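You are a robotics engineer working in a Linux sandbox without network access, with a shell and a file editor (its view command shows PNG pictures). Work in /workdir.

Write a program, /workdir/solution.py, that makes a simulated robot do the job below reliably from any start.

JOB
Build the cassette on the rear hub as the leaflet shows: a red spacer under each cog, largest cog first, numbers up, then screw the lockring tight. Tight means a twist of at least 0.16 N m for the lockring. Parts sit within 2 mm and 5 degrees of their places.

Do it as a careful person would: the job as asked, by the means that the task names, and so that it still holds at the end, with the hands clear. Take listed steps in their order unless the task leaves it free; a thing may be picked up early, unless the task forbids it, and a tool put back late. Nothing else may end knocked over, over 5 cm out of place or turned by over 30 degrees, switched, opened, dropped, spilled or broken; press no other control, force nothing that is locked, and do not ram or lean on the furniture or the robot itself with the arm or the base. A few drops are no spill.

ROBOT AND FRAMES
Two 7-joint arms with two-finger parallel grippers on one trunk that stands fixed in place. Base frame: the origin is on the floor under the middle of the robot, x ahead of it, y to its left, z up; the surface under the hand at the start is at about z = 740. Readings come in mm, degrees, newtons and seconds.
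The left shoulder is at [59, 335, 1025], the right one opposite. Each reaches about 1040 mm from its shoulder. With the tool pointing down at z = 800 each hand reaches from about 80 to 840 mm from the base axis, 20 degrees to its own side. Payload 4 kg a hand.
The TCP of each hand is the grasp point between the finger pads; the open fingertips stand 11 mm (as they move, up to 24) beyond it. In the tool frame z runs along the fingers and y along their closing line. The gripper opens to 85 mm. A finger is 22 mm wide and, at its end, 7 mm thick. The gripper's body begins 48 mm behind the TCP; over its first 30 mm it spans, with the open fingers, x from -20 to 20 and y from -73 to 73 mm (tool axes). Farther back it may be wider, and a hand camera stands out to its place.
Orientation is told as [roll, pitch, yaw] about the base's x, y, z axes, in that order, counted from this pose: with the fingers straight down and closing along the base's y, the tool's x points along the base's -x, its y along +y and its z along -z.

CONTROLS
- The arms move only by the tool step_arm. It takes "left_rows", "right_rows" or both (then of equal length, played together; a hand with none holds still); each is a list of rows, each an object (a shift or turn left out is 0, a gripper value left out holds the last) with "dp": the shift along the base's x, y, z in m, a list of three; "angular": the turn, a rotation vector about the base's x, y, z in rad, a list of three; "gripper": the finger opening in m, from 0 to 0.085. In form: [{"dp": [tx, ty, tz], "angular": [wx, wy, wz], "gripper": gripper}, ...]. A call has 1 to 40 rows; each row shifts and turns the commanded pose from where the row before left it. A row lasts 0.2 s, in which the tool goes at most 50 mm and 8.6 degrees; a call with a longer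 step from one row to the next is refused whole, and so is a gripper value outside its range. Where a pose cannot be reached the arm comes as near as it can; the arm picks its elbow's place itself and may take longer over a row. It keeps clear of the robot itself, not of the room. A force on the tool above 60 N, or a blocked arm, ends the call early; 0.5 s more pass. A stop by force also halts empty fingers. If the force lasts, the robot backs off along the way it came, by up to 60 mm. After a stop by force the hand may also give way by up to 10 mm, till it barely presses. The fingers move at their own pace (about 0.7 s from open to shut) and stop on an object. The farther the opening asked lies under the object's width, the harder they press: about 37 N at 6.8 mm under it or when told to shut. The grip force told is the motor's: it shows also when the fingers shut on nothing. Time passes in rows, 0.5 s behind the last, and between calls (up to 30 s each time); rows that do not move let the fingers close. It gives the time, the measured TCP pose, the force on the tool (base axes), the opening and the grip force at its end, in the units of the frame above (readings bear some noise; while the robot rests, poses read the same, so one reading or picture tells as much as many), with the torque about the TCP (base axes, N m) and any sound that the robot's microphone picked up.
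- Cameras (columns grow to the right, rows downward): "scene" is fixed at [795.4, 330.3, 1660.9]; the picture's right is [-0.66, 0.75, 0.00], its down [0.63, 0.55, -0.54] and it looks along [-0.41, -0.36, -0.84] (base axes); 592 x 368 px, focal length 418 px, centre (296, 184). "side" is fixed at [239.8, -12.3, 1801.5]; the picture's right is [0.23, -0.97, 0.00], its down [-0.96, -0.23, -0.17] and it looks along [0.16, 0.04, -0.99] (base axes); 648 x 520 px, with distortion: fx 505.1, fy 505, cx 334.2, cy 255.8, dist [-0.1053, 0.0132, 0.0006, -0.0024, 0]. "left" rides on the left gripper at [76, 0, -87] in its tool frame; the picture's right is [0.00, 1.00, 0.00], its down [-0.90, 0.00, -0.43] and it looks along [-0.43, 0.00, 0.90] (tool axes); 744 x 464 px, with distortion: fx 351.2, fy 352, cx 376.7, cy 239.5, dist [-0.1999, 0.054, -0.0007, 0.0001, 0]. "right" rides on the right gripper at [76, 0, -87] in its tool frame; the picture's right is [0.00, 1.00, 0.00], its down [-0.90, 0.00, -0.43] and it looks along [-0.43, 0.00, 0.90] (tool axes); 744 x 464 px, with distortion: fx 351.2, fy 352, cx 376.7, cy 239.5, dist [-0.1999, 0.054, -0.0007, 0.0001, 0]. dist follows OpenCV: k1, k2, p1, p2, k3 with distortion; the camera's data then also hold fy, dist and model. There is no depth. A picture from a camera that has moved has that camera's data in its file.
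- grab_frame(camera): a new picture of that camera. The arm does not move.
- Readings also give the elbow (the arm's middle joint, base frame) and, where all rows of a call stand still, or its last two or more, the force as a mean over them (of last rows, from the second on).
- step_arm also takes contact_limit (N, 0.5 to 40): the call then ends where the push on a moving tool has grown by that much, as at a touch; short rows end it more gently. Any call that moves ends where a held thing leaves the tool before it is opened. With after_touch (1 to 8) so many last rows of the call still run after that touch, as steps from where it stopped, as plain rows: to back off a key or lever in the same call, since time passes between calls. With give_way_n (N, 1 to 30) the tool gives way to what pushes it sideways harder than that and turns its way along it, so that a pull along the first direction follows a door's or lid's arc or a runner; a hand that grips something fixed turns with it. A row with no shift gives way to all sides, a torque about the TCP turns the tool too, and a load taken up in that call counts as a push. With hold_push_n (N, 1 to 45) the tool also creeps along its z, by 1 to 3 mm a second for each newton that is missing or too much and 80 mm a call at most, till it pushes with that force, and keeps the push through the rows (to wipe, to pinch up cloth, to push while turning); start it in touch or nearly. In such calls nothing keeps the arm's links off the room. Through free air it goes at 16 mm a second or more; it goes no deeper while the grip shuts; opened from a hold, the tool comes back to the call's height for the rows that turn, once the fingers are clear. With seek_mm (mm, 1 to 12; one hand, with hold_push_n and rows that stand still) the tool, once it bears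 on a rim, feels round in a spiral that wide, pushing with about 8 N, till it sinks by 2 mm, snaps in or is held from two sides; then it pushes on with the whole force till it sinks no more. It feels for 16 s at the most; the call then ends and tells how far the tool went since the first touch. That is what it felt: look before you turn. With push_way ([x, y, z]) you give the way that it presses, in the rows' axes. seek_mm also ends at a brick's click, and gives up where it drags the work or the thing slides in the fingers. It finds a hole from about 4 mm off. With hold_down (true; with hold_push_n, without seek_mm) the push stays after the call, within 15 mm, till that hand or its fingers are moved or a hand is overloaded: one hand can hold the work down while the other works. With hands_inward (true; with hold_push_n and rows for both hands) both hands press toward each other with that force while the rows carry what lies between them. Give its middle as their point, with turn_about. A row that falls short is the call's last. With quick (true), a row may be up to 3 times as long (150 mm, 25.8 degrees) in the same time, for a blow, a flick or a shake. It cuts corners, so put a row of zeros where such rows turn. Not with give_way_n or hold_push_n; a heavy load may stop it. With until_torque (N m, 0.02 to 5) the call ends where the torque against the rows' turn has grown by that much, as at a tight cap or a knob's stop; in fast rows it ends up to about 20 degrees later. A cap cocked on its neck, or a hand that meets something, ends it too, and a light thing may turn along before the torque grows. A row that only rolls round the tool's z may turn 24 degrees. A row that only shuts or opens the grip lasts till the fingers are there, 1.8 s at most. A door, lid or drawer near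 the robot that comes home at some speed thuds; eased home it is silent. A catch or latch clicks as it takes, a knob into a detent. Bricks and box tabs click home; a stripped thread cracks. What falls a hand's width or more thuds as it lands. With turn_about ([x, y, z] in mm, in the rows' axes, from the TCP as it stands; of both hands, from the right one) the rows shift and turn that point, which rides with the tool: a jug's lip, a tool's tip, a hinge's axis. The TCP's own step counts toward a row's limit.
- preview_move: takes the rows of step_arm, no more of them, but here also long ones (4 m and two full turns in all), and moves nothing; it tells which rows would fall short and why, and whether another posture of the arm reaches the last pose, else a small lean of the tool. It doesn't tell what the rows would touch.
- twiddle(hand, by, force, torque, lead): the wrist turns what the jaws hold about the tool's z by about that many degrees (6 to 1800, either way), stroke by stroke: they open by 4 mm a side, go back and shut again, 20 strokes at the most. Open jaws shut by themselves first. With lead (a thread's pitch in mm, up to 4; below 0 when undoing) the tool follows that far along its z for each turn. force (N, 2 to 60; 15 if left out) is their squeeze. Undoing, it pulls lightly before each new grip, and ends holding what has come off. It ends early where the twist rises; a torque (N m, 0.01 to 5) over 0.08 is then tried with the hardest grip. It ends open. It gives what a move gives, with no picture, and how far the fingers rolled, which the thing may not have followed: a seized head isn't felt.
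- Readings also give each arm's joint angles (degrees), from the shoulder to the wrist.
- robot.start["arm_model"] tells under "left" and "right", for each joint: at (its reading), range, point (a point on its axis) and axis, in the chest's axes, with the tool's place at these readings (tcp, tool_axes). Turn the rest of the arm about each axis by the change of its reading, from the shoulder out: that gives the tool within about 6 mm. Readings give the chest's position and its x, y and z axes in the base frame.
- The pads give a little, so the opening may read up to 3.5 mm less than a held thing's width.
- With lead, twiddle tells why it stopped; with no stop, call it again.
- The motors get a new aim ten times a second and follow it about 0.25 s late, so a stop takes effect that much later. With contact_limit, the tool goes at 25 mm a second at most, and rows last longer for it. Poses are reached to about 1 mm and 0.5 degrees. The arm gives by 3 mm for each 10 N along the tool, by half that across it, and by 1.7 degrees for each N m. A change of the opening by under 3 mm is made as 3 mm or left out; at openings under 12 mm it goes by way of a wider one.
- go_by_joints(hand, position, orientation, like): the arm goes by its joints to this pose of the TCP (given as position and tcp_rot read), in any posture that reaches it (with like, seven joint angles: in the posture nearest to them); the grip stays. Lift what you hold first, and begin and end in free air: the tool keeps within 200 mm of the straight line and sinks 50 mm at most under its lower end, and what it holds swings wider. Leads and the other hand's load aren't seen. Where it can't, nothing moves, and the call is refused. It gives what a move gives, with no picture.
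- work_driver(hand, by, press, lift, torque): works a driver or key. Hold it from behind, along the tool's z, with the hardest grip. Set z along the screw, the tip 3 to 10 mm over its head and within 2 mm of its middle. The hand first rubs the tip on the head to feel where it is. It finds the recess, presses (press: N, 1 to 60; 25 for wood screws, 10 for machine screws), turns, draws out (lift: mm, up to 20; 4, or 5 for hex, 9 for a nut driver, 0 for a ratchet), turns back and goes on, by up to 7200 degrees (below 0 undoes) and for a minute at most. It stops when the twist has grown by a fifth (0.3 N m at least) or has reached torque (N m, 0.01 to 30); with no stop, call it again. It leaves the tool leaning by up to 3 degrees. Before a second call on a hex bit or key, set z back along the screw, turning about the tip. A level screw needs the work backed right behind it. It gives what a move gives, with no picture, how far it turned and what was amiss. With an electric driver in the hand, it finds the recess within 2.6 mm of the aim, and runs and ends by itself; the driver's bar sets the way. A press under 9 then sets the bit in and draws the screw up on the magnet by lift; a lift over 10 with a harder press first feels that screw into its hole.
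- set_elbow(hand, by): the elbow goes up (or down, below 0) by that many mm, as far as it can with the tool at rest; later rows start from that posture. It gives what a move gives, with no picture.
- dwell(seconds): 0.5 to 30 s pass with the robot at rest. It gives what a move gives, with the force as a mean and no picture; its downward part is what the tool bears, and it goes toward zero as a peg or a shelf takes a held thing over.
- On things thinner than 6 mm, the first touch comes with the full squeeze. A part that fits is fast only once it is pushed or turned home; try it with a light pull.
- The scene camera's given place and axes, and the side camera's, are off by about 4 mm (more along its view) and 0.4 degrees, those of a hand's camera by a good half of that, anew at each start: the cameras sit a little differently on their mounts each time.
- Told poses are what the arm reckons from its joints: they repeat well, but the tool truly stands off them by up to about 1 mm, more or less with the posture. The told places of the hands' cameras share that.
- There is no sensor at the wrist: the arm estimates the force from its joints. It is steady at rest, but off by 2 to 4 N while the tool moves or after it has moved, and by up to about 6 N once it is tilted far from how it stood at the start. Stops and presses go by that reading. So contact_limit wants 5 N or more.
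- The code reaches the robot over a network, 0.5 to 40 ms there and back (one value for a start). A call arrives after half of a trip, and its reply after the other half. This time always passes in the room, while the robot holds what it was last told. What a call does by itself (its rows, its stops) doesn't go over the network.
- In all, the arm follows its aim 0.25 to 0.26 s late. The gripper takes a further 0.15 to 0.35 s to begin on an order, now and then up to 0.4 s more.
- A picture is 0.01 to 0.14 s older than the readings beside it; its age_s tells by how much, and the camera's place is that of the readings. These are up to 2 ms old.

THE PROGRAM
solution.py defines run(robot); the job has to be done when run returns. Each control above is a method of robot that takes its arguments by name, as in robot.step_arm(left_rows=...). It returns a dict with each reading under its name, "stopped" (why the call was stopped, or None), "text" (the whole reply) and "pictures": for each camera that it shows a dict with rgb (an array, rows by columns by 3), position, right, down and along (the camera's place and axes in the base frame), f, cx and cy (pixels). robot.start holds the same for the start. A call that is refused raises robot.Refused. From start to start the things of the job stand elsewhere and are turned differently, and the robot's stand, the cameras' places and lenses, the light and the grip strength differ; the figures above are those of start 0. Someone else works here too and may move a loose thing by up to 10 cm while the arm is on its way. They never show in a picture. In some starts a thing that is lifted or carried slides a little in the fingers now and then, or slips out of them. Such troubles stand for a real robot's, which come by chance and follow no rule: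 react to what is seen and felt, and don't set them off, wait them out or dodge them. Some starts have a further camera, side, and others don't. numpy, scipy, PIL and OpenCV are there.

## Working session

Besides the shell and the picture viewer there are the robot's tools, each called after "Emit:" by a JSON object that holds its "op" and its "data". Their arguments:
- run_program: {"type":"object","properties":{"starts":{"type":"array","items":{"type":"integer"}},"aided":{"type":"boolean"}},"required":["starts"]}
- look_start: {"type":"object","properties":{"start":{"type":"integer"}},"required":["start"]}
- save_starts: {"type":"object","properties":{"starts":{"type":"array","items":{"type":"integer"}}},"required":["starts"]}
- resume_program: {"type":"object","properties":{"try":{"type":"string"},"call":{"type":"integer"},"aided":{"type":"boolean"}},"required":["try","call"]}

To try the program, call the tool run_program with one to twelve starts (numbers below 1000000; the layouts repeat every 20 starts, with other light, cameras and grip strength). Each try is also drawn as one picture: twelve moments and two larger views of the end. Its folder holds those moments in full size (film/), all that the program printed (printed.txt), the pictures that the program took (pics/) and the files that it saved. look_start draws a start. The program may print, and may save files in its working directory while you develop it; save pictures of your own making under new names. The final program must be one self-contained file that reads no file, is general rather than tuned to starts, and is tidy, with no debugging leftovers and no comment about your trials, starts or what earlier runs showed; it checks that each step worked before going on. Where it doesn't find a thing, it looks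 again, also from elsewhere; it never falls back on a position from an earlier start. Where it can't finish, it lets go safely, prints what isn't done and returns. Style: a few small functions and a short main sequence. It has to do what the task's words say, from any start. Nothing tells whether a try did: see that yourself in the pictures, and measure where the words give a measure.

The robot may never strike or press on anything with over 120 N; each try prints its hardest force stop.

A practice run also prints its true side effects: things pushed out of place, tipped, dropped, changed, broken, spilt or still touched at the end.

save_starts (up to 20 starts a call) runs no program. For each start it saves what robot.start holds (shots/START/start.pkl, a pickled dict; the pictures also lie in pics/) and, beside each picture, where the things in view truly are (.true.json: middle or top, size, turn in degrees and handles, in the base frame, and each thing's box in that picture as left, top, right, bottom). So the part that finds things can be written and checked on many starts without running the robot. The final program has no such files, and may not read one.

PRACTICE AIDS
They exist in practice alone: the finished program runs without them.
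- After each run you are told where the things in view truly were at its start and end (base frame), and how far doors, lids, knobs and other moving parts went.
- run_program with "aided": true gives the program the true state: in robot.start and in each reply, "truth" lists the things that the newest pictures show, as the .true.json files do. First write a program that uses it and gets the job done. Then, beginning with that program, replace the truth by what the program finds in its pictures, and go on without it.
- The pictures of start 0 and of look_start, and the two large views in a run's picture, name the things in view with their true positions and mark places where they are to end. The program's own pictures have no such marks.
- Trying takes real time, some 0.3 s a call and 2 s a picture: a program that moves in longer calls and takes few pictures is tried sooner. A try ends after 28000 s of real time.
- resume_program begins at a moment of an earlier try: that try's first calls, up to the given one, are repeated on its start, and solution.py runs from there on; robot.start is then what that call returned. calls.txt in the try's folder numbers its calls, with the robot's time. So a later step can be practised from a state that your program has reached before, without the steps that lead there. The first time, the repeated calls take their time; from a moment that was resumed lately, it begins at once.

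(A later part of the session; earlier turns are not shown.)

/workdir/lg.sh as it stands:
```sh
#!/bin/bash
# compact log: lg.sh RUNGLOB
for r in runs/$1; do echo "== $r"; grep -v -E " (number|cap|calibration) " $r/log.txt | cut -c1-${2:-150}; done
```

```bash
cd /workdir && sed -n 88,143p src/f_grasp.py; sed -n 1,100p src/g_steps.py
```

```text
    return shift(z=24 if on_mat else 8)


def crowding(tool, width, points, on_mat=False):
    """A cost for a pose in which the hand has little room."""
    blocks, lifted = hand_blocks(width), first_lift(on_mat) @ tool
    room = min(clearance(tool, blocks, points), clearance(lifted, blocks, points))
    return .5 * max(0, 4 - room) + 3 * max(0, -room)


def awkwardness(bench, hand, route):
    """A cost for going through poses near the arm's limits, far round or far to the other side."""
    rolls = np.array([hand.lean_and_roll(pose)[1] for pose in [hand.pose] + route])
    stretches = np.array([hand.stretch(pose) for pose in route])
    across = hand.sign * (bench.hub - route[0])[1, 3]
    beyond = stretches.max() - ARM_REACH, 290 - stretches.min(), abs(rolls[1:] - 180).max() - 165
    return (np.abs(rolls[1] - [rolls[0], 180 - 145 * hand.sign]).sum() / 200 + stretches.max() / 200
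            + max(0, *beyond) + max(0, across - 110) / 20
            + tilt_of(np.linalg.inv(route[0]) @ route[1]) / 6)


def handiest(bench, options):
    """Of some (cost, route, grasp), the cheapest grasp whose route its arm can follow."""
    refused = []
    for _, route, grasp in sorted(options, key=lambda option: option[0]):
        fingers = grasp.tool[:3, 2]
        if any(old.hand is grasp.hand and old.tool[:3, 2] @ fingers > .99 for old in refused):
            continue
        if bench.use(grasp.hand).can_reach(route):
            note('plan', grasp.hand.side, grasp.tool @ TOOL_DOWN, 'width', grasp.width, 'firm', grasp.firm, 'cost', _)
            return grasp
        refused.append(grasp)
    raise Trouble('it is out of reach')


def plan_grasp(bench, part, hands):
    """The handiest grasp that is clear of things and in reach, a firm one also at the hub."""
    points, options = obstacles(bench, part), []
    for style, depth in grasp_styles(bench, part):
        firm = depth > 0 and style != 'pinched'
        for tool, width, lean in grasps(part, part.pose, style, depth):
            lack = max(0, bench.hub[2, 3] + STAND_FOOT - lowest(tool, hand_blocks(width)))
            tool, on_mat = shift(z=lack) @ tool, lack > 0 or not depth
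            cost = abs(lean - 45 * (not depth)) / (8 if depth == DEEP_GRIP else 3)
            cost += max(0, -lean) / 12 + tilt_of(tool) / 20
            cost += lack / 3 + 3 * max(0, 1.5 + lack - depth)
            cost += crowding(tool, width, points, on_mat) + 8 * (style == 'pinched')
            cost += sum(2 * (np.trace(tool[:3, :3].T @ old[:3, :3]) > 2.8) for old in part.tried)
            for hand in hands:
                at_hub = hand.hub @ shift(z=30) @ np.linalg.inv(part.pose) @ tool
                route = [hand.above(tool), tool] + [at_hub] * firm
                options.append((cost + awkwardness(bench, hand, route), route,
                                Grasp(hand, tool, width, on_mat, firm)))
    return handiest(bench, options)


# ---------------------------------------------------------------- picking up

def examine(bench, part):
    """Measure a loose part from two sides close by, and look for a cog's number."""
    hand, tool, width, *_ = plan_grasp(bench, part, bench.hands)
    height = max(hand.hub[2, 3] + 45 - part.pose[2, 3], 80)
    aside = 60 if tool[2, 0] > .25 else -76
    roll = np.clip(hand.lean_and_roll(tool)[1], 30, 330)
    hand.travel(hand.down_at(part.pose[:3, 3] + UP * height, roll, shift(aside)), WIDE_OPEN)
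    pictures = [hand.look()]
    hand.travel(tool @ shift(z=-55), width + 7)
    pictures.append(hand.look())
    guesses = [part.pose, *shift(*part.pose[:3, 3]) @ lying_ways(part)]
    pose, match = fit(pictures, part, guesses, reach=5)
    level, level_match = fit(pictures, part, shift(*pose[:3, 3]) @ heading(pose[:, 0]), LYING_LEVEL)
    if tilt_of(pose) < 3 or (level_match > match - .1 and not part.teeth):
        pose = level
    note('examine', part.name, pose, match, [float(edge_match(p, part, pose[None])[0]) for p in pictures])
    numbered = [read_number(picture, part, pose) for picture in pictures if part.teeth]
    numbered = [found for found in numbered if found is not None]
    if match < (.3 if part.look == 'red' else .5 if numbered else .65):
        part.doubted.append(part.pose)
        raise Trouble('it is not where it was seen')
    part.pose, part.keyed = (numbered[-1], True) if numbered else (pose, not part.teeth)


def wedge(hand, tool):
    """Take a cog that is wider than the open jaws: push them onto its rim, against its peg."""
    ahead = heading(tool[:, 0])[:3, 0]
    hand.travel(shift(*-7 * ahead) @ tool @ shift(z=-45), WIDE_OPEN)
    hand.feel(shift(*3 * UP - 7 * ahead) @ tool)
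    hand.move(shift(*3 * UP - ahead) @ tool, step=2)
    pushed = shift(*17 * ahead - 5 * UP) @ tool
    hand.play(hand.rows([pushed], 2) + [{}])
    back = (hand.pose - pushed)[:3, 3] - .5 * ahead
    hand.play([{'dp': (back / 5000).tolist()}] * 5 + [{}] * 2)
    return hand.reading('finger_gap') > WIDE_OPEN + .7


def clasp(hand, tool, width, on_mat):
    """Feel down to a grasp, right to the mat for a part that lies there, and shut the jaws."""
    hand.travel(tool @ shift(z=-45), width + 7)
    hand.feel(shift(z=4) @ tool)
    hand.feel(shift(z=-10 * on_mat) @ tool, 1.5, 8 if on_mat else 5)
    if (hand.pose - tool)[2, 3] > 3.5:
        return False
    hand.grip(width - 11)
    return abs(hand.reading('finger_gap') - width) < 3.5


def pick(bench, part):
    """Examine the part, take it and lift it; tells whether the grip is fit for putting it on."""
    examine(bench, part)
    if part.is_home and not part.tried:
        part.home = shift(*part.pose[:3, 3])
    hand, tool, width, on_mat, firm = plan_grasp(bench, part, [bench.hand])
    part.tried.append(tool)
    holds = wedge(hand, tool) if width > WIDE_OPEN else clasp(hand, tool, width, on_mat)
    note('picked', hand.pose @ TOOL_DOWN, hand.reading('finger_gap'), hand.reading('contact_force'))
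    if not holds:
        hand.grip(width + 7)
        raise Trouble('the grasp missed')
    hand.load = np.linalg.inv(hand.pose) @ part.pose
    hand.move(first_lift(on_mat) @ hand.pose, step=4)
    hand.rise()
    return firm


def let_go(hand):
    """Release the held part, drawing the jaws off one that is wedged in them, and go up."""
    hand.load = None
    if hand.reading('finger_gap') > WIDE_OPEN:
        back = -1.5e-3 * heading(hand.pose[:, 0])[:3, 0]
        hand.play([{'dp': back.tolist()}] * 11, contact_limit=40)
    hand.grip(hand.reading('finger_gap') + 7)
    hand.move(shift(z=10) @ hand.pose, step=10)
    hand.rise()


def receiving_grasp(bench, part, face, meeting):
    """The other hand's grasp of a part held out at the meeting pose, clear of the holding one."""
    giver = bench.hand

    def fingertips(tool, width):
        corners = product((-9, 9), (-width / 2 - 4, width / 2 + 4), [finger_reach(width)])
        return apply(tool, np.array(list(corners)))

    def merit(grasp):
        tool, width, lean = grasp
        apart = fingertips(tool, width)[:, None] - fingertips(meeting, giver.reading('finger_gap'))
        return (min(np.linalg.norm(apart, axis=-1).min(), 35) - abs(lean - 8) / 4
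                + tool[:3, 0] @ [-2, 0, 3] + 30 * tool[1, 2] * giver.sign)

    how = ('pinched', SHALLOW_GRIP) if part.too_wide else ('across', grip_depth(bench, part))
    return max(grasps(part, face, *how), key=merit)


def turn_over(bench, part):
    """Pass the held part to the other hand, which takes it from its other face."""
    giver, taker = bench.hand, bench.hands[bench.hand is bench.hands[0]]
```

```bash
cd /workdir && ./lg.sh '068_start2817' 190 | sed -n 18,80p; grep -n number runs/068_start2817/log.txt | sed -n 1,30p; ls runs/068_start2817/pics | head -50
```

```text
   92 p14 found 17T cog [633.1, -137.7, 764.5]/[-0.2, -0.1, 0.0] 0.85
   92 p14 stock [525.5, -49.9, 895.4]/[0.0, 0.0, 0.1] 8
   98 p14 plan right [443.6, -50.4, 767.2]/[-0.2, 0.1, -0.0] width 40.7 firm True cost 5.74
  105 p16 examine spacer 1 [442.1, -50.3, 759.5]/[0.0, 0.0, -0.0] 0.84 [0.7508838772773743, 0.8829016089439392]
  105 p16 plan right [442.1, -50.3, 771.4]/[0.0, 0.0, -0.0] width 40.7 firm True cost 4.18
  112 p16 picked [442.2, -50.0, 771.1]/[-0.1, -0.0, -0.3] 41.2 [0.5, 0.7, 1.7]
  120 p17 load [0.7, -0.5, -1.7]/[0.6, 0.1, 0.1] 0.97
  123 p17 aim [0.1, -0.1, -1.7]/[-0.2, 0.0, -0.2]
  125 p17 depth 6.61 [0.1, -0.4, 0.1] tips False
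  128 p17 down 34.32 [-0.2, -0.0, -37.7]/[0.0, 0.0, 0.3]
  134 p18 seated [-0.1, -0.0, 0.5]/[-1.1, -1.3, 0.0] 0.53
  134 p18 ## on the hub: spacer 1
  137 p18 plan left [588.4, 142.5, 767.6]/[0.2, -0.3, 17.3] width 88.91 firm True cost 3.29
  142 p20 examine 21T cog [570.4, 136.1, 763.6]/[0.0, -0.0, 0.1] 1.0 [1.0, 1.0]
  142 p20 plan left [589.5, 142.0, 765.2]/[0.0, -0.0, 17.2] width 88.91 firm True cost 3.25
  152 p20 picked [589.2, 142.1, 767.8]/[0.0, 0.2, 17.1] 86.4 [1.3, -1.2, 3.7]
  161 p21 load [-1.3, -0.4, 1.5]/[0.5, 0.5, -3.5] 0.86
  164 p22 load [-0.6, -0.5, 0.5]/[-0.0, -0.0, -0.0] 0.87
  166 p22 aim [0.0, -0.6, -3.4]/[0.3, -0.0, 0.2]
  168 p22 depth 5.51 [-2.9, -0.9, 3.3] tips False
  168 p23 load [0.5, 0.2, 2.5]/[-6.0, 14.9, -1.0] 0.67
  168 p23 seen 3.65 [0.7, 0.4, -7.8]/[-6.1, 14.8, -0.9]
  174 p24 load [-2.1, -0.7, 0.3]/[0.9, -2.7, -0.3] 0.64
  176 p25 load [-0.1, -0.1, 0.6]/[0.2, -0.1, 0.1] 0.72
  179 p25 aim [-0.3, -1.2, -3.0]/[0.4, -0.1, 0.4]
  182 p25 depth 7.26 [3.3, -1.3, 0.1] tips False
  182 p26 load [-1.4, -0.9, 0.7]/[5.4, -8.0, 0.2] 0.64
  182 p26 seen 7.14 [-1.2, 0.0, -11.3]/[5.5, -7.8, -0.0]
  185 p27 load [-2.6, -2.4, -7.1]/[25.0, -23.3, -10.9] 0.79
  189 p28 load [-2.1, -2.0, -8.2]/[16.6, -28.4, 7.5] 0.92
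  194 p29 load [-2.0, -2.1, -9.1]/[15.4, -27.3, 8.2] 0.37
  194 p29 ## 21T cog: it is not seen in the fingers
  194 p29 plan left [576.5, 160.3, 748.0]/[-30.3, 58.7, 57.6] width 85.1 firm False cost 3.65
  220 p30 seated None 0.17
  221 p31 found 21T cog [523.6, -53.8, 887.0]/[16.6, -28.2, 7.2] 0.87
  226 p31 plan right [531.5, -40.4, 916.8]/[31.9, -5.6, -41.7] width 31.61 firm False cost 28.56
  231 p33 examine 21T cog [523.7, -53.1, 887.7]/[16.1, -27.9, 7.4] 0.78 [0.6740845441818237, 0.874701738357544]
  231 p33 plan right [531.8, -39.5, 917.3]/[31.4, -5.7, -41.6] width 31.61 firm False cost 27.6
  236 p33 picked [529.7, -41.2, 925.5]/[31.4, -5.5, -41.7] 38.3 [-0.2, 0.6, 1.3]
  238 p33 ## 21T cog: the grasp missed
  241 p34 seated None 0.18
  249 p35 found 21T cog [524.2, -52.7, 888.4]/[15.6, -29.0, 7.4] 0.87
  254 p35 plan right [531.7, -39.0, 918.2]/[-32.0, 6.8, 138.1] width 31.61 firm False cost 27.88
  261 p37 examine 21T cog [523.4, -53.4, 888.3]/[16.3, -28.7, 7.4] 0.8 [0.7558410167694092, 0.8296383023262024]
  261 p37 plan right [531.1, -39.9, 918.1]/[-32.1, 6.1, 138.4] width 31.61 firm False cost 27.62
  267 p37 picked [528.6, -40.7, 927.2]/[-32.1, 6.0, 138.5] 39.2 [-1.3, 0.2, 1.9]
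  268 p37 ## 21T cog: the grasp missed
  276 p38 seated None 0.21
  284 p39 found 21T cog [524.3, -52.9, 888.0]/[16.4, -28.6, 7.3] 0.87
  289 p39 plan right [520.6, -85.9, 893.5]/[20.6, -25.8, -1.9] width 31.61 firm False cost 29.17
  295 p41 examine 21T cog [523.0, -53.4, 888.4]/[24.5, -22.8, -10.6] 0.77 [0.7082579731941223, 0.8384175896644592]
  295 p41 plan right [519.2, -86.4, 893.7]/[20.9, -26.1, -2.0] width 31.61 firm False cost 28.58
  300 p41 picked [515.1, -89.0, 904.5]/[21.3, -26.3, -2.3] 38.3 [-0.8, -0.7, 0.0]
  302 p41 ## 21T cog: the grasp missed
  304 p42 seated None 0.18
  310 p43 found 21T cog [524.7, -52.9, 887.9]/[15.1, -28.6, 7.6] 0.88
  315 p43 plan right [532.4, -38.9, 917.5]/[31.4, -6.8, -41.9] width 31.61 firm False cost 28.8
  320 p45 examine 21T cog [523.1, -53.1, 888.6]/[16.5, -28.3, 7.4] 0.78 [0.6903751492500305, 0.8626765608787537]
  320 p45 plan right [531.0, -39.7, 918.4]/[31.9, -5.7, -41.5] width 31.61 firm False cost 28.3
  327 p45 picked [529.1, -41.4, 926.8]/[31.7, -5.6, -41.4] 39.2 [-0.5, 0.7, 0.4]
  328 p45 ## 21T cog: the grasp missed
  332 p46 seated None 0.22
  339 p47 found 21T cog [524.3, -52.6, 887.9]/[16.3, -28.8, 7.3] 0.87
34:   92 p14 number 21T cog [0.49, 0.96] 0
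35:   92 p14 number 19T cog [0.69, 0.91] 0
36:   92 p14 number 17T cog [0.59, 0.95] 0
37:   92 p14 number 16T cog [0.57, 0.93] 0
38:   92 p14 number 15T cog [0.31, 0.91] 0
39:   92 p14 number 14T cog [0.38, 0.92] 0
40:   92 p14 number 13T cog [0.5, 0.96] 0
41:   92 p14 number 12T cog [0.78, 0.91] 11
57:  142 p20 number 21T cog [0.36, 0.94] 0
58:  142 p20 number 21T cog [0.27, 0.94] 0
62:  161 p21 number 21T cog [0.29, 0.93] 0
65:  164 p22 number 21T cog [0.29, 0.93] 0
70:  168 p23 number 21T cog [0.26, 0.91] 0
73:  174 p24 number 21T cog [0.3, 0.93] 0
76:  176 p25 number 21T cog [0.32, 0.93] 0
81:  182 p26 number 21T cog [0.31, 0.92] 0
84:  185 p27 number 21T cog [0.26, 0.91] 0
87:  189 p28 number 21T cog [0.29, 0.93] 20
93:  220 p30 number 21T cog [0.3, 0.45] 0
98:  231 p33 number 21T cog [0.27, 0.9] 20
99:  231 p33 number 21T cog [0.3, 0.92] 20
104:  241 p34 number 21T cog [0.3, 0.45] 0
109:  261 p37 number 21T cog [0.34, 0.94] 20
110:  261 p37 number 21T cog [0.3, 0.81] 20
115:  276 p38 number 21T cog [0.29, 0.49] 0
120:  295 p41 number 21T cog [0.31, 0.89] 0
121:  295 p41 number 21T cog [0.39, 0.9] 0
126:  304 p42 number 21T cog [0.29, 0.44] 0
131:  320 p45 number 21T cog [0.26, 0.91] 20
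132:  320 p45 number 21T cog [0.28, 0.94] 20
000_left.json
000_left.png
000_right.json
000_right.png
000_scene.json
000_scene.png
000_side.json
000_side.png
006_right.json
006_right.png
008_right.json
008_right.png
011_right.json
011_right.png
013_right.json
013_right.png
016_right.json
016_right.png
018_right.json
018_right.png
029_left.json
029_left.png
031_left.json
031_left.png
034_left.json
034_left.png
036_left.json
036_left.png
039_left.json
039_left.png
041_left.json
041_left.png
050_left.json
050_left.png
056_right.json
056_right.png
063_right.json
063_right.png
066_right.json
066_right.png
079_right.json
079_right.png
091_right.json
091_right.png
096_left.json
096_left.png
099_left.json
099_left.png
113_left.json
113_left.png
```

```bash
cd /workdir && cat crop.py dv.py | head -80; ls runs/068_start2817/ runs/068_start2817/film; ls runs/068_start2817/pics/*.png | sed -n 24,42p
```

```text
# crop.py RUN n n n ... [-h half] : crops round the hub's top
exec(open('dv.py').read())
R=Run(sys.argv[1]); ims=[]
for n in map(int,sys.argv[2:]):
    p=R.pic(n); hub=R.hub[R.side(n)][:3,3]+[0,0,-6]; c=p.pixels(hub); h=45*p.focal[0]/np.linalg.norm(hub-p.pose[:3,3]); s=200/h
    im=cv2.warpAffine((255*(p.shot['rgb']/255)**.7).astype(np.uint8)[:,:,::-1].copy(),np.array([[s,0,200-c[0]*s],[0,s,200-c[1]*s]]),(400,400),flags=cv2.INTER_CUBIC)
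    cv2.putText(im,'p%d'%n,(5,20),0,.7,(0,255,255),2); ims.append(im)
sheet(ims,'v/a.png',4)
import sys,glob,pickle,time,json,re
exec(''.join(open(f).read() for f in sorted(glob.glob('src/[a-z]_*.py'))))
np.set_printoptions(precision=2,suppress=True,linewidth=170)
def note(*a): pass
def desc(T): return '%s/%s'%(np.round(T[:3,3],2),np.round(Rotation.from_matrix(T[:3,:3]).as_euler('xyz',degrees=True),1))
class Run:
    def __init__(s,name):
        s.d=glob.glob('runs/'+name)[0]; s.files=[f for f in sorted(glob.glob(s.d+'/pics/*.png'),key=lambda f:int(f.split('/')[-1].split('_')[0])) if not f.split('/')[-1].startswith('000_')]
        s.log=open(s.d+'/log.txt').read().split('\n'); s.mount={}; s.hub={}
        for l in s.log:
            if ' calibration ' in l:
                v=np.array(json.loads(l[l.index('['):l.index(']')+1])); side=s.side(int(l.split()[1][1:])); s.mount[side]=shift(*v[3:6])@turn('xyz',v[6:]); s.hub[side]=shift(*v[:3])
    def side(s,n): return s.files[n-1].split('_')[-1][:-4]
    def shot(s,n):
        f=s.files[n-1]; j=json.load(open(f[:-4]+'.json')); j={k:np.array(v) if isinstance(v,list) else v for k,v in j.items()}; j['rgb']=cv2.imread(f)[:,:,::-1].copy(); return j
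    def pic(s,n):
        p=Picture(s.shot(n),s.mount.get(s.side(n),np.eye(4))); p.shot=s.shot(n); return p
def draw(pic,part,pose,size=300,zoom=.65):
    _,_,pts,_,_=edge_steps(pic,part,pose[None],1)
    uv=pic.pixels(pts[0]); c=(uv.max(0)+uv.min(0))/2; h=(uv.max(0)-uv.min(0)).max()*zoom; s=size/2/h
    M=np.array([[s,0,size/2-c[0]*s],[0,s,size/2-c[1]*s]])
    im=cv2.warpAffine((255*(pic.shot['rgb']/255)**.7).astype(np.uint8)[:,:,::-1].copy(),M,(size,size),flags=cv2.INTER_CUBIC)
    for q in (uv-c)*s+size/2: cv2.circle(im,tuple(np.round(q*8).astype(int)),8,(255,0,255),-1,cv2.LINE_AA,3)
    return im
def sheet(ims,f,cols=5):
    ims=list(ims)
    while len(ims)%cols: ims.append(ims[0]*0)
    cv2.imwrite(f,np.vstack([np.hstack(ims[i:i+cols]) for i in range(0,len(ims),cols)]))
def offsets_at(p,part,pose,reach=1.2):
    steps,off,*_=edge_steps(p,part,pose[None],reach); sh=np.maximum(steps[0],1e-4)**3
    return sh@off/sh.sum(-1),steps[0].max(-1)
XY={21:(570,186),19:(635,90),17:(635,-88),16:(568,-190),15:(458,198),14:(462,103),13:(462,-103),12:(458,-198)}
runs/068_start2817/:
calls.txt
film
film.png
joints.txt
log.txt
pics
printed.txt
solution.py

runs/068_start2817/film:
00_0s.png
01_26s.png
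02_49s.png
03_90s.png
04_116s.png
05_146s.png
06_185s.png
07_231s.png
08_293s.png
09_385s.png
10_483s.png
11_571s.png
runs/068_start2817/pics/099_left.png
runs/068_start2817/pics/113_left.png
runs/068_start2817/pics/116_left.png
runs/068_start2817/pics/122_left.png
runs/068_start2817/pics/128_left.png
runs/068_start2817/pics/131_left.png
runs/068_start2817/pics/136_left.png
runs/068_start2817/pics/140_left.png
runs/068_start2817/pics/143_left.png
runs/068_start2817/pics/146_left.png
runs/068_start2817/pics/161_left.png
runs/068_start2817/pics/163_left.png
runs/068_start2817/pics/167_right.png
runs/068_start2817/pics/169_right.png
runs/068_start2817/pics/178_right.png
runs/068_start2817/pics/183_left.png
runs/068_start2817/pics/188_right.png
runs/068_start2817/pics/190_right.png
runs/068_start2817/pics/199_right.png
```

```bash
cd /workdir && python crop.py 068_start2817 22 23 24 25 26 27 28 29 30 31 32 33; sed -n 108,165p runs/068_start2817/calls.txt | cut -c1-220
```

```text
108 177.7 s step_arm
109 178.7 s step_arm
110 179.4 s step_arm
111 181.8 s step_arm
112 181.8 s grab_frame
113 183.3 s step_arm
114 185.2 s step_arm
115 185.3 s grab_frame
116 188.3 s step_arm
117 189.4 s step_arm
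118 189.5 s grab_frame
119 192.7 s step_arm
120 193.8 s step_arm
121 193.8 s grab_frame
122 194.4 s preview_move
123 196.3 s step_arm
124 200.6 s step_arm
125 204.4 s step_arm
126 206.2 s step_arm
127 207.4 s step_arm
128 210.2 s step_arm
129 211.3 s step_arm
130 212.5 s step_arm
131 214.9 s step_arm
132 219.5 s step_arm
133 219.5 s grab_frame
134 221.1 s step_arm
135 221.2 s grab_frame
136 226.2 s step_arm
137 226.2 s preview_move
138 228.8 s step_arm
139 228.9 s grab_frame
140 230.7 s step_arm
141 230.7 s grab_frame
142 231.3 s preview_move
143 232.3 s step_arm
144 235.3 s step_arm
145 236.5 s step_arm
146 237.6 s step_arm
147 238.6 s step_arm
148 241.3 s step_arm
149 241.4 s grab_frame
150 244.2 s step_arm
151 246.4 s go_by_joints
152 248.7 s step_arm
153 248.8 s grab_frame
154 253.8 s step_arm
155 253.8 s preview_move
156 259.1 s step_arm
157 259.2 s grab_frame
158 260.9 s step_arm
159 261.0 s grab_frame
160 261.4 s preview_move
161 262.4 s step_arm
162 265.3 s step_arm
163 266.6 s step_arm
164 267.8 s step_arm
165 268.7 s step_arm
```

View /workdir/v/a.png

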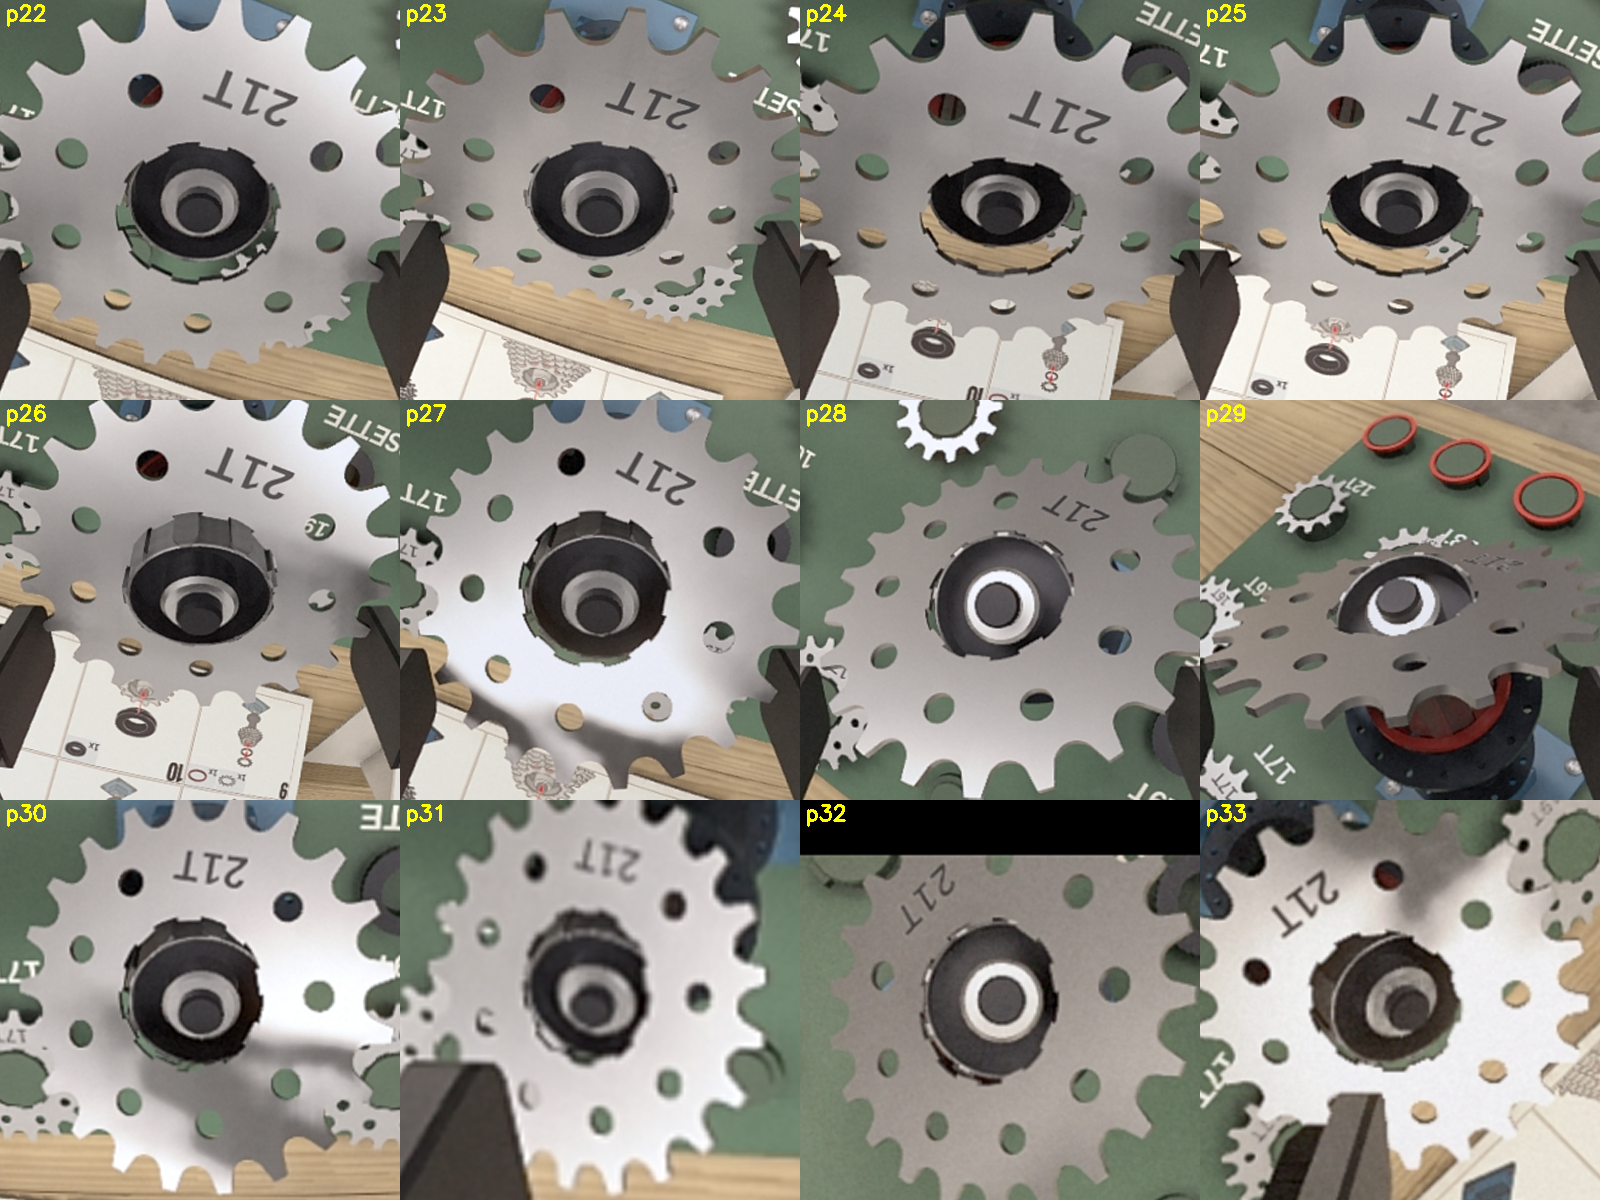

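```bash
cd /workdir && grep -n "13T cog" runs/068_start2859/log.txt | tail -1; awk '/on the hub: 13T/{f=1} f' runs/068_start2859/log.txt | grep -v " cap " | cut -c1-170 | head -60; grep "12T" runs/068_start2859/log.txt | head -5
```

```text
254:  617 p77 ## on the hub: 13T cog
  617 p77 ## on the hub: 13T cog
  617 p77 plan left [372.9, 48.6, 768.8]/[0.2, -0.8, 0.2] width 40.7 firm True cost 3.27
  621 p79 examine spacer 8 [373.2, 50.3, 759.3]/[-0.0, 0.0, 0.3] 0.86 [0.7660727500915527, 0.7776514887809753]
  621 p79 plan left [373.2, 50.3, 775.3]/[-0.0, 0.0, 0.3] width 40.7 firm True cost 3.57
  627 p79 picked [373.1, 50.2, 776.9]/[-0.4, 0.1, 0.3] 41.0 [0.9, 0.9, 3.3]
  635 p80 load [0.8, 0.4, -2.0]/[0.5, 0.5, 0.0] 0.99
  636 p80 ## spacer 8: it slipped out of the fingers
  637 p81 seated [0.0, -0.2, 1.0]/[-1.7, -0.1, 0.0] 0.08
  639 p82 found spacer 8 [528.3, 42.7, 886.9]/[9.2, 2.4, 1.3] 0.95
  639 p82 plan left [528.5, 43.1, 904.2]/[0.8, 0.6, 101.1] width 40.7 firm True cost 14.72
  644 p84 examine spacer 8 [526.6, 44.2, 890.0]/[9.1, 3.2, -1.6] 0.94 [0.8806725144386292, 1.0]
  644 p84 plan left [527.0, 44.7, 907.3]/[1.6, 0.5, 98.3] width 40.7 firm True cost 8.29
  650 p84 picked [527.2, 44.7, 907.5]/[1.4, 0.8, 98.7] 40.7 [1.4, 0.4, 2.1]
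  656 p85 load [-0.7, 1.0, 0.6]/[-0.8, 0.4, 0.1] 0.99
  658 p85 aim [0.5, 0.1, -1.9]/[-0.4, -0.3, 0.2]
  661 p85 depth 1.13 [0.8, -0.8, 2.3] tips True
  661 p86 load [0.3, 0.3, -1.3]/[2.5, 0.2, -0.4] 0.95
  661 p86 seen 1.84 [0.1, 0.1, -5.2]/[2.2, 0.2, -0.7]
  661 p86 down 1.84 [0.1, 0.1, -5.2]/[2.2, 0.2, -0.7]
  668 p87 seated [0.3, -0.2, 0.0]/[0.5, 1.7, 0.0] 0.83
  668 p87 ## on the hub: spacer 8
  673 p87 plan right [457.4, -148.1, 777.0]/[-0.9, -0.3, 0.2] width 52.77 firm True cost 3.38
  677 p89 examine 12T cog [457.7, -147.4, 761.0]/[0.0, -0.0, 0.1] 1.0 [1.0, 0.9963988065719604]
  677 p89 number 12T cog [0.68, 0.96] 0
  677 p89 number 12T cog [0.51, 0.91] 0
  677 p89 plan right [457.7, -147.4, 775.6]/[0.0, -0.0, 0.1] width 52.77 firm True cost 3.51
  684 p89 picked [457.7, -146.7, 775.8]/[0.1, -0.1, 0.2] 52.9 [-0.7, -1.8, -1.2]
  692 p90 load [1.4, 1.7, 2.8]/[2.7, -2.9, -0.0] 0.77
  692 p90 number 12T cog [0.39, 0.91] 0
  694 p91 load [-1.0, -0.1, 0.2]/[-0.1, 2.4, -0.0] 0.87
  694 p91 number 12T cog [0.48, 0.86] 0
  697 p91 aim [0.3, -0.9, -3.0]/[0.3, -0.2, 0.1]
  699 p91 depth -0.5 [-1.3, -2.7, 7.5] tips True
  699 p92 load [0.2, 0.1, 0.3]/[0.6, -0.8, 0.0] 0.79
  699 p92 number 12T cog [0.47, 0.92] 0
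  699 p92 seen -0.75 [0.4, 0.9, -3.4]/[0.9, -1.0, 0.1]
  699 p92 down -0.75 [0.4, 0.9, -3.4]/[0.9, -1.0, 0.1]
  705 p93 number 12T cog [0.44, 0.92] 0
  705 p93 seated [-0.4, 0.5, 0.8]/[-1.9, -4.4, 0.1] 0.88
  705 p93 ## on the hub: 12T cog
  705 p93 plan right [536.0, -45.1, 771.2]/[0.5, 7.8, -139.7] width 39.7 firm True cost 9.26
  712 p95 examine lockring [540.1, -43.5, 755.9]/[-0.0, 0.0, -0.2] 0.83 [0.8372498750686646, 0.7990079522132874]
  712 p95 plan right [537.8, -45.4, 770.8]/[0.0, 10.0, -140.2] width 39.7 firm True cost 7.85
  719 p95 picked [537.3, -45.2, 770.5]/[-0.2, 10.2, -140.4] 39.6 [-0.8, -0.6, -0.1]
  725 p96 load [-1.0, 0.6, -1.3]/[1.5, -1.5, -0.2] 0.71
  731 p96 aim [1.1, -0.3, 6.2]/[0.1, -0.3, 0.0]
  733 p96 down -1.2 [1.1, -0.2, 5.2]/[0.2, -0.4, 0.0]
  743 p97 seated [0.2, 0.0, -0.4]/[0.1, 0.1, 0.0] 0.73
  743 p97 ## on the hub: lockring
  820 p97 twiddle None [525.1, 50.4, 913.9]/[-0.3, -0.4, 39.8] 60.1
  866 p97 twiddle None [525.5, 50.1, 912.1]/[-0.4, -0.4, -179.9] 60.1
  876 p97 pressed -0.03 [-1.1, -0.5, 1.7]
  925 p97 twists -0.06 -0.04 [-0.03, -0.1, 0.08, -0.12, -0.06, 0.05, -0.08] [524.8, 50.9, 911.2]
  950 p97 twiddle the twist at the wrist rose to the torque asked for [525.2, 50.5, 912.2]/[0.1, -0.0, 140.6] 58.7
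  962 p97 pressed -0.33 [0.3, -1.8, 0.5]
 1010 p97 twists 0.28 0.24 [0.14, 0.18, 0.28, 0.39, 0.07, 0.3, 0.33] [524.0, 50.8, 910.5]
 1033 p97 twiddle the twist at the wrist rose to the torque asked for [524.9, 50.2, 912.3]/[0.0, 0.1, -174.6] 58.7
 1043 p97 pressed -0.33 [0.2, -1.0, 1.1]
 1092 p97 twists 0.2 0.19 [0.38, 0.24, 0.08, 0.12, 0.2, 0.11, 0.2] [524.1, 50.4, 911.9]
 1092 p97 ## The cassette is built and the lockring is tight.
   72 p13 found 12T cog [457.5, -148.3, 762.4]/[-0.9, -0.3, 0.2] 0.79
  115 p17 number 12T cog [0.71, 0.93] 0
  677 p89 examine 12T cog [457.7, -147.4, 761.0]/[0.0, -0.0, 0.1] 1.0 [1.0, 0.9963988065719604]
  677 p89 number 12T cog [0.68, 0.96] 0
  677 p89 number 12T cog [0.51, 0.91] 0
```

```bash
cd /workdir && grep -h twists runs/068*/log.txt | cut -c1-170; echo; awk '/on the hub: 12T/{f=1} f' runs/068_start2754/log.txt | grep -v " cap " | cut -c1-200; grep -h "number 12T" runs/06[018]*/log.txt | awk '{print $6,$7,$8}' | sort | tail -30
```

```text
  894 p89 twists 0.02 0.02 [0.04, 0.0, 0.06, -0.02, 0.07, -0.04, 0.02] [424.5, -50.3, 911.0]
  979 p89 twists 0.43 0.48 [0.28, 0.65, 0.43, 0.51, 0.42, 0.34, 0.71] [424.1, -50.4, 910.8]
 1058 p89 twists 0.45 0.45 [0.18, 0.4, 0.38, 0.5, 0.45, 0.55, 0.67] [423.7, -51.8, 910.6]
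  938 p89 twists 0.01 0.03 [0.01, -0.02, 0.13, -0.04, 0.04, 0.09, -0.01] [626.3, -100.6, 910.2]
 1022 p89 twists 0.33 0.32 [0.27, 0.33, 0.25, 0.36, 0.38, 0.29, 0.39] [625.9, -99.5, 910.8]
 1102 p89 twists 0.28 0.29 [0.31, 0.27, 0.3, 0.28, 0.38, 0.26, 0.24] [626.7, -100.0, 910.4]
  930 p92 twists 0.05 0.06 [-0.02, 0.1, 0.04, 0.11, 0.04, 0.05, 0.1] [476.2, 0.7, 911.1]
 1037 p92 twists 0.18 0.2 [0.16, 0.25, 0.08, 0.18, 0.29, 0.08, 0.35] [474.6, 1.0, 910.8]
 1144 p92 twists 0.14 0.16 [0.25, 0.21, 0.14, 0.09, 0.13, 0.09, 0.18] [475.2, 2.0, 910.9]
 1252 p92 twists 0.16 0.16 [0.16, 0.32, 0.02, 0.05, 0.26, 0.09, 0.24] [474.3, 1.3, 911.5]
 1360 p92 twists 0.2 0.2 [0.06, 0.16, 0.2, 0.25, 0.36, 0.12, 0.23] [475.2, 1.4, 910.6]
 1468 p92 twists 0.17 0.19 [0.16, 0.2, 0.07, 0.17, 0.35, 0.16, 0.2] [475.8, 0.8, 910.3]
  892 p92 twists -0.02 0.01 [0.23, 0.04, 0.01, -0.11, -0.04, -0.02, -0.02] [575.1, 50.1, 910.9]
  996 p92 twists 0.26 0.29 [0.23, 0.3, 0.53, 0.15, 0.26, 0.22, 0.31] [574.6, 49.6, 911.5]
 1094 p92 twists 0.32 0.3 [0.27, 0.36, 0.32, 0.23, 0.44, 0.1, 0.38] [575.5, 49.1, 911.6]
 1217 p135 twists 0.03 0.05 [0.02, 0.18, -0.08, 0.08, 0.01, 0.03, 0.1] [575.6, 1.8, 911.9]
 1323 p135 twists 0.28 0.25 [0.3, 0.35, 0.16, 0.28, 0.29, 0.15, 0.24] [575.2, 0.7, 911.4]
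 1428 p135 twists 0.2 0.22 [0.15, 0.41, 0.2, 0.01, 0.37, 0.14, 0.27] [575.4, 0.5, 911.6]
  845 p87 twists 0.03 0.05 [0.15, 0.22, 0.03, 0.05, -0.1, 0.0, 0.0] [575.5, -48.9, 911.1]
  929 p87 twists 0.33 0.32 [0.33, 0.26, 0.42, 0.35, 0.33, 0.32, 0.25] [574.9, -49.4, 910.7]
 1008 p87 twists 0.39 0.39 [0.39, 0.35, 0.24, 0.45, 0.48, 0.48, 0.31] [575.7, -49.4, 911.6]
  925 p97 twists -0.06 -0.04 [-0.03, -0.1, 0.08, -0.12, -0.06, 0.05, -0.08] [524.8, 50.9, 911.2]
 1010 p97 twists 0.28 0.24 [0.14, 0.18, 0.28, 0.39, 0.07, 0.3, 0.33] [524.0, 50.8, 910.5]
 1092 p97 twists 0.2 0.19 [0.38, 0.24, 0.08, 0.12, 0.2, 0.11, 0.2] [524.1, 50.4, 911.9]
  886 p94 twists 0.09 0.07 [0.09, -0.01, 0.12, 0.11, 0.1, 0.04, 0.04] [525.3, -0.1, 912.3]
  967 p94 twists 0.42 0.4 [0.54, 0.42, 0.51, 0.37, 0.19, 0.47, 0.31] [524.9, -0.7, 911.2]
 1045 p94 twists 0.44 0.4 [0.43, 0.49, 0.32, 0.44, 0.21, 0.46, 0.44] [525.0, 0.2, 911.2]
  909 p91 twists -0.01 -0.02 [0.06, -0.22, -0.19, -0.08, -0.01, 0.09, 0.23] [625.1, 50.6, 910.2]
  990 p91 twists 0.39 0.4 [0.48, 0.41, 0.44, 0.39, 0.38, 0.37, 0.3] [625.4, 50.0, 910.8]
 1068 p91 twists 0.42 0.36 [0.43, 0.13, 0.54, 0.23, 0.42, 0.53, 0.26] [624.9, 50.1, 910.3]
  913 p91 twists 0.02 0.02 [0.07, 0.09, -0.03, -0.04, 0.02, 0.04, -0.04] [425.1, -49.0, 909.9]
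  994 p91 twists 0.35 0.31 [0.36, 0.39, 0.35, 0.12, 0.44, 0.31, 0.19] [424.2, -49.6, 911.5]
 1070 p91 twists 0.42 0.37 [0.42, 0.55, 0.47, 0.17, 0.43, 0.37, 0.21] [423.9, -49.7, 911.3]
  863 p89 twists 0.03 0.03 [0.08, 0.15, -0.03, 0.0, -0.06, 0.07, 0.03] [426.4, 49.9, 912.0]
  962 p89 twists 0.21 0.23 [0.37, 0.18, 0.18, 0.27, 0.18, 0.25, 0.21] [427.1, 50.3, 912.2]
 1079 p89 twists 0.17 0.21 [0.39, 0.15, 0.17, 0.33, 0.09, 0.19, 0.15] [427.2, 50.0, 911.8]

  706 p88 ## on the hub: 12T cog
  706 p88 plan right [566.4, -4.7, 771.8]/[-7.8, -7.7, 157.9] width 39.7 firm True cost 30.98
  715 p90 examine lockring [560.5, -3.2, 753.7]/[-0.0, 0.0, -0.1] 0.86 [0.8583303093910217, 0.8608400821685791]
  715 p90 plan right [563.5, -3.2, 768.6]/[0.0, -10.0, 179.9] width 39.7 firm True cost 9.2
  725 p90 picked [563.6, -2.8, 768.3]/[-0.1, -10.2, 179.8] 39.7 [0.3, 1.0, 0.0]
  731 p91 load [-1.4, 1.4, -2.1]/[0.1, 0.5, 0.0] 0.68
  738 p91 aim [0.7, 0.5, 5.0]/[0.0, -0.0, -0.0]
  739 p91 down 1.62 [-0.2, 0.0, 2.4]/[0.0, -0.0, -0.1]
  749 p92 seated [0.2, -0.0, -0.6]/[0.3, 0.2, 0.0] 0.71
  749 p92 ## on the hub: lockring
  826 p92 twiddle None [474.7, -0.3, 912.5]/[-0.7, -0.9, 18.9] 58.9
  872 p92 twiddle None [474.7, -0.3, 910.4]/[0.2, 0.3, 178.6] 59.9
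  883 p92 pressed 0.56 [-0.9, -0.8, 1.0]
  930 p92 twists 0.05 0.06 [-0.02, 0.1, 0.04, 0.11, 0.04, 0.05, 0.1] [476.2, 0.7, 911.1]
  978 p92 twiddle None [474.3, 0.0, 912.2]/[0.9, -0.4, 179.1] 58.9
  989 p92 pressed 0.26 [-0.8, -1.7, 0.2]
 1037 p92 twists 0.18 0.2 [0.16, 0.25, 0.08, 0.18, 0.29, 0.08, 0.35] [474.6, 1.0, 910.8]
 1085 p92 twiddle None [474.8, -0.1, 911.3]/[0.2, -0.2, 179.3] 58.9
 1096 p92 pressed -0.04 [-0.8, 0.3, 0.2]
 1144 p92 twists 0.14 0.16 [0.25, 0.21, 0.14, 0.09, 0.13, 0.09, 0.18] [475.2, 2.0, 910.9]
 1192 p92 twiddle None [475.0, 0.0, 911.8]/[0.2, -0.2, 179.1] 58.9
 1203 p92 pressed 0.16 [-0.3, -1.1, 0.9]
 1252 p92 twists 0.16 0.16 [0.16, 0.32, 0.02, 0.05, 0.26, 0.09, 0.24] [474.3, 1.3, 911.5]
 1300 p92 twiddle None [474.5, -0.5, 912.0]/[-0.4, 0.1, 179.3] 58.9
 1311 p92 pressed 0.06 [-0.8, 1.0, 1.3]
 1360 p92 twists 0.2 0.2 [0.06, 0.16, 0.2, 0.25, 0.36, 0.12, 0.23] [475.2, 1.4, 910.6]
 1409 p92 twiddle None [474.4, -0.1, 911.9]/[-0.1, -0.4, 179.0] 58.9
 1420 p92 pressed -0.04 [-0.4, -0.5, 1.0]
 1468 p92 twists 0.17 0.19 [0.16, 0.2, 0.07, 0.17, 0.35, 0.16, 0.2] [475.8, 0.8, 910.3]
 1468 p92 ## The cassette is built and the lockring is tight.
[0.83, 0.92] 0
[0.83, 0.94] 0
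[0.83, 0.98] 0
[0.84, 0.87] 0
[0.84, 0.95] 0
[0.85, 0.85] 0
[0.85, 0.91] 0
[0.85, 0.97] 0
[0.85, 0.97] 0
[0.85, 0.9] 0
[0.86, 0.94] 0
[0.87, 0.97] 0
[0.88, 0.96] 0
[0.89, 0.89] 9
[0.89, 0.91] 5
[0.89, 0.93] 0
[0.89, 0.9] 5
[0.9, 0.91] 5
[0.91, 0.96] 0
[0.92, 0.92] 0
[0.92, 0.92] 9
[0.92, 0.94] 5
[0.92, 0.95] 0
[0.93, 0.94] 5
[0.93, 0.94] 9
[0.94, 0.94] 0
[0.95, 0.95] 9
[0.95, 0.96] 0
[0.95, 0.96] 5
[0.96, 0.96] 0
```

```bash
cd /workdir && python crop.py 068_start2859 87 90 91 92 93 96 97 77; cat runs/068_start2859/printed.txt | cut -c1-300; grep -h " seated " runs/06[018]*/log.txt | wc -l; for r in runs/06[018]*; do [ -f $r/log.txt ] && awk -v r=$r '/ seated /{s=$0} / down /{d=$0} /on the hub: 12T/{print r, d, "|", s}' $r/log.txt; done | cut -c6-200
```

```text
  636 spacer 8: it slipped out of the fingers
 1092 The cassette is built and the lockring is tight.
sim 1099 s, real 914 s, 97 pictures {'step_arm': 668, 'go_by_joints': 7, 'grab_frame': 101, 'preview_move': 6, 'twiddle': 90}
584
060_start400   723 p90 down 2.8 [0.4, -0.4, -7.0]/[-1.3, -2.2, -0.2] |   729 p91 seated [0.3, -0.4, -0.5]/[-0.5, 0.4, -0.1] 0.78
060_start401   675 p90 down 2.82 [-0.0, -0.6, -7.0]/[0.1, -1.2, -0.5] |   680 p91 seated [0.2, -0.5, -0.4]/[-0.3, -0.3, -0.5] 0.86
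060_start402   671 p86 down 2.4 [-0.2, 0.2, -6.6]/[3.0, 2.4, -0.2] |   680 p87 seated [-0.1, -0.4, -0.5]/[-0.3, -0.2, -0.1] 0.86
060_start403   629 p81 down 2.49 [0.5, 0.0, -6.7]/[-0.4, -0.7, -0.2] |   635 p82 seated [0.1, -0.2, 0.4]/[0.0, 0.1, -0.1] 0.85
060_start404   645 p85 down 2.82 [-0.2, -0.3, -7.0]/[0.6, -1.6, -0.4] |   651 p86 seated [0.1, -0.5, -0.8]/[-0.2, -0.4, -0.1] 0.9
060_start405   660 p87 down 2.17 [0.1, -0.1, -6.4]/[0.4, -1.0, 0.0] |   666 p88 seated [0.2, 0.4, -1.1]/[0.1, 0.3, 0.0] 0.78
060_start406   640 p83 down 3.15 [0.1, 0.1, -7.3]/[0.4, -0.4, -0.1] |   645 p84 seated [0.2, 0.5, -0.7]/[0.1, -0.1, -0.2] 0.87
060_start407   681 p88 down 2.48 [-0.4, 0.2, -6.7]/[-0.5, 1.4, 0.0] |   686 p89 seated [0.0, 0.2, -0.7]/[-0.4, 0.3, -0.2] 0.88
060_start408   646 p87 down 2.91 [0.3, 0.2, -7.1]/[-0.3, 0.2, 0.3] |   651 p88 seated [-0.0, -0.1, -1.0]/[-0.0, -0.1, 0.2] 0.91
060_start414   637 p81 down 3.33 [0.0, -0.7, -7.5]/[-0.5, -1.6, -0.0] |   642 p82 seated [0.1, -0.3, -0.4]/[-0.4, 0.1, -0.2] 0.83
061_start409   619 p83 down 1.81 [-0.0, -0.3, -6.0]/[2.1, -0.1, 0.2] |   625 p84 seated [0.1, -0.2, -1.1]/[-0.4, 0.4, 0.1] 0.88
061_start410   717 p83 down 2.4 [-0.3, -0.1, -6.6]/[-0.7, -1.7, -0.3] |   724 p84 seated [-0.1, -0.4, -0.0]/[-0.5, -0.8, -0.2] 0.85
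061_start411   672 p85 down 2.06 [-0.3, -0.1, -6.3]/[-1.1, -2.4, -0.2] |   678 p86 seated [0.2, -0.3, 0.1]/[0.1, 0.0, -0.3] 0.79
061_start412   624 p83 down 2.7 [-0.4, 0.0, -6.9]/[0.1, -0.0, -0.1] |   630 p84 seated [-0.2, -0.2, -0.7]/[-0.3, -0.4, -0.1] 0.87
061_start413   653 p87 down 2.8 [0.0, -0.8, -7.0]/[-0.4, -0.5, -0.2] |   659 p88 seated [0.3, -0.5, -0.5]/[0.0, -0.1, -0.4] 0.84
061_start415   659 p84 down 1.06 [-0.2, 0.8, -5.3]/[-1.0, -3.0, 0.6] |   665 p85 seated [0.0, 0.8, 0.8]/[-4.0, -2.1, -0.0] 0.96
061_start416   717 p85 down 2.53 [-0.1, 0.3, -6.7]/[-0.4, -0.7, 0.1] |   723 p86 seated [0.2, 0.3, -0.3]/[0.3, -0.4, 0.0] 0.83
061_start417   666 p83 down 2.44 [0.4, 0.2, -6.6]/[-1.2, -1.1, -0.3] |   672 p84 seated [-0.1, 0.0, 0.6]/[-0.3, -0.0, 0.0] 0.83
061_start418   652 p83 down 2.42 [0.4, -0.2, -6.6]/[-1.3, -0.7, -0.1] |   658 p84 seated [0.2, 0.5, -0.2]/[-0.4, -0.0, 0.0] 0.83
061_start419   741 p97 down 2.26 [-0.4, 0.5, -6.5]/[0.6, -0.8, 0.2] |   747 p98 seated [0.0, 0.0, -0.0]/[-0.3, -0.2, -0.0] 0.79
061_start422   648 p81 down 0.53 [0.5, 0.9, -4.7]/[-2.0, -2.4, -0.0] |   658 p82 seated [0.0, 0.0, -0.8]/[-0.5, 0.1, -0.1] 0.86
061_start433   702 p87 down 2.2 [-0.1, -0.2, -6.4]/[-1.0, -1.3, -0.1] |   708 p88 seated [0.0, -0.5, -0.1]/[-0.1, -0.1, -0.3] 0.83
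068_start2712   670 p84 down 2.74 [0.2, 0.5, -6.9]/[0.3, -0.2, -0.7] |   676 p85 seated [0.3, 0.4, -1.2]/[0.1, 0.2, -0.5] 0.89
068_start2733   714 p84 down 2.53 [-0.6, -0.5, -6.7]/[-1.3, -1.8, -0.8] |   719 p85 seated [-0.1, -0.4, -0.7]/[-0.4, -0.7, -0.7] 0.87
068_start2754   700 p87 down 2.54 [0.8, -0.1, -6.7]/[-0.9, -0.9, -0.2] |   706 p88 seated [0.0, -0.1, 0.3]/[-0.5, -0.0, -0.1] 0.81
068_start2775   667 p87 down 2.77 [0.1, 0.5, -7.0]/[-1.3, 0.0, -0.6] |   672 p88 seated [0.2, 0.3, 0.1]/[-0.8, 0.4, -0.1] 0.78
068_start2796   872 p112 down 0.84 [-0.0, 0.5, -5.0]/[0.0, 0.0, -0.2] |   880 p113 seated [0.1, -0.5, -0.1]/[0.5, -0.5, -0.2] 0.84
068_start2838   626 p82 down 2.43 [0.3, -0.1, -6.6]/[-1.9, -1.1, -0.4] |   632 p83 seated [0.1, -0.2, 0.2]/[-0.6, 0.1, -0.3] 0.85
068_start2859   699 p92 down -0.75 [0.4, 0.9, -3.4]/[0.9, -1.0, 0.1] |   705 p93 seated [-0.4, 0.5, 0.8]/[-1.9, -4.4, 0.1] 0.88
068_start2869   666 p89 down 2.55 [-0.3, 0.1, -6.8]/[-1.1, -1.8, 0.3] |   672 p90 seated [0.2, -0.3, -0.4]/[-0.5, 0.3, 0.3] 0.81
068_start2882   667 p86 down 2.28 [0.7, -0.1, -6.5]/[-0.7, -0.2, 0.6] |   677 p87 seated [0.1, -0.5, -0.4]/[-0.3, -0.2, 0.0] 0.82
068_start2904   676 p86 down 2.63 [0.2, -0.7, -6.8]/[-1.4, -0.6, 0.3] |   682 p87 seated [-0.0, -0.2, -0.1]/[-0.6, 0.1, 0.3] 0.8
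068_start2926   640 p84 down 2.02 [-0.0, -0.0, -6.2]/[0.0, 1.0, -0.1] |   645 p85 seated [0.1, 0.2, -0.7]/[-0.4, 0.4, -0.2] 0.82
```

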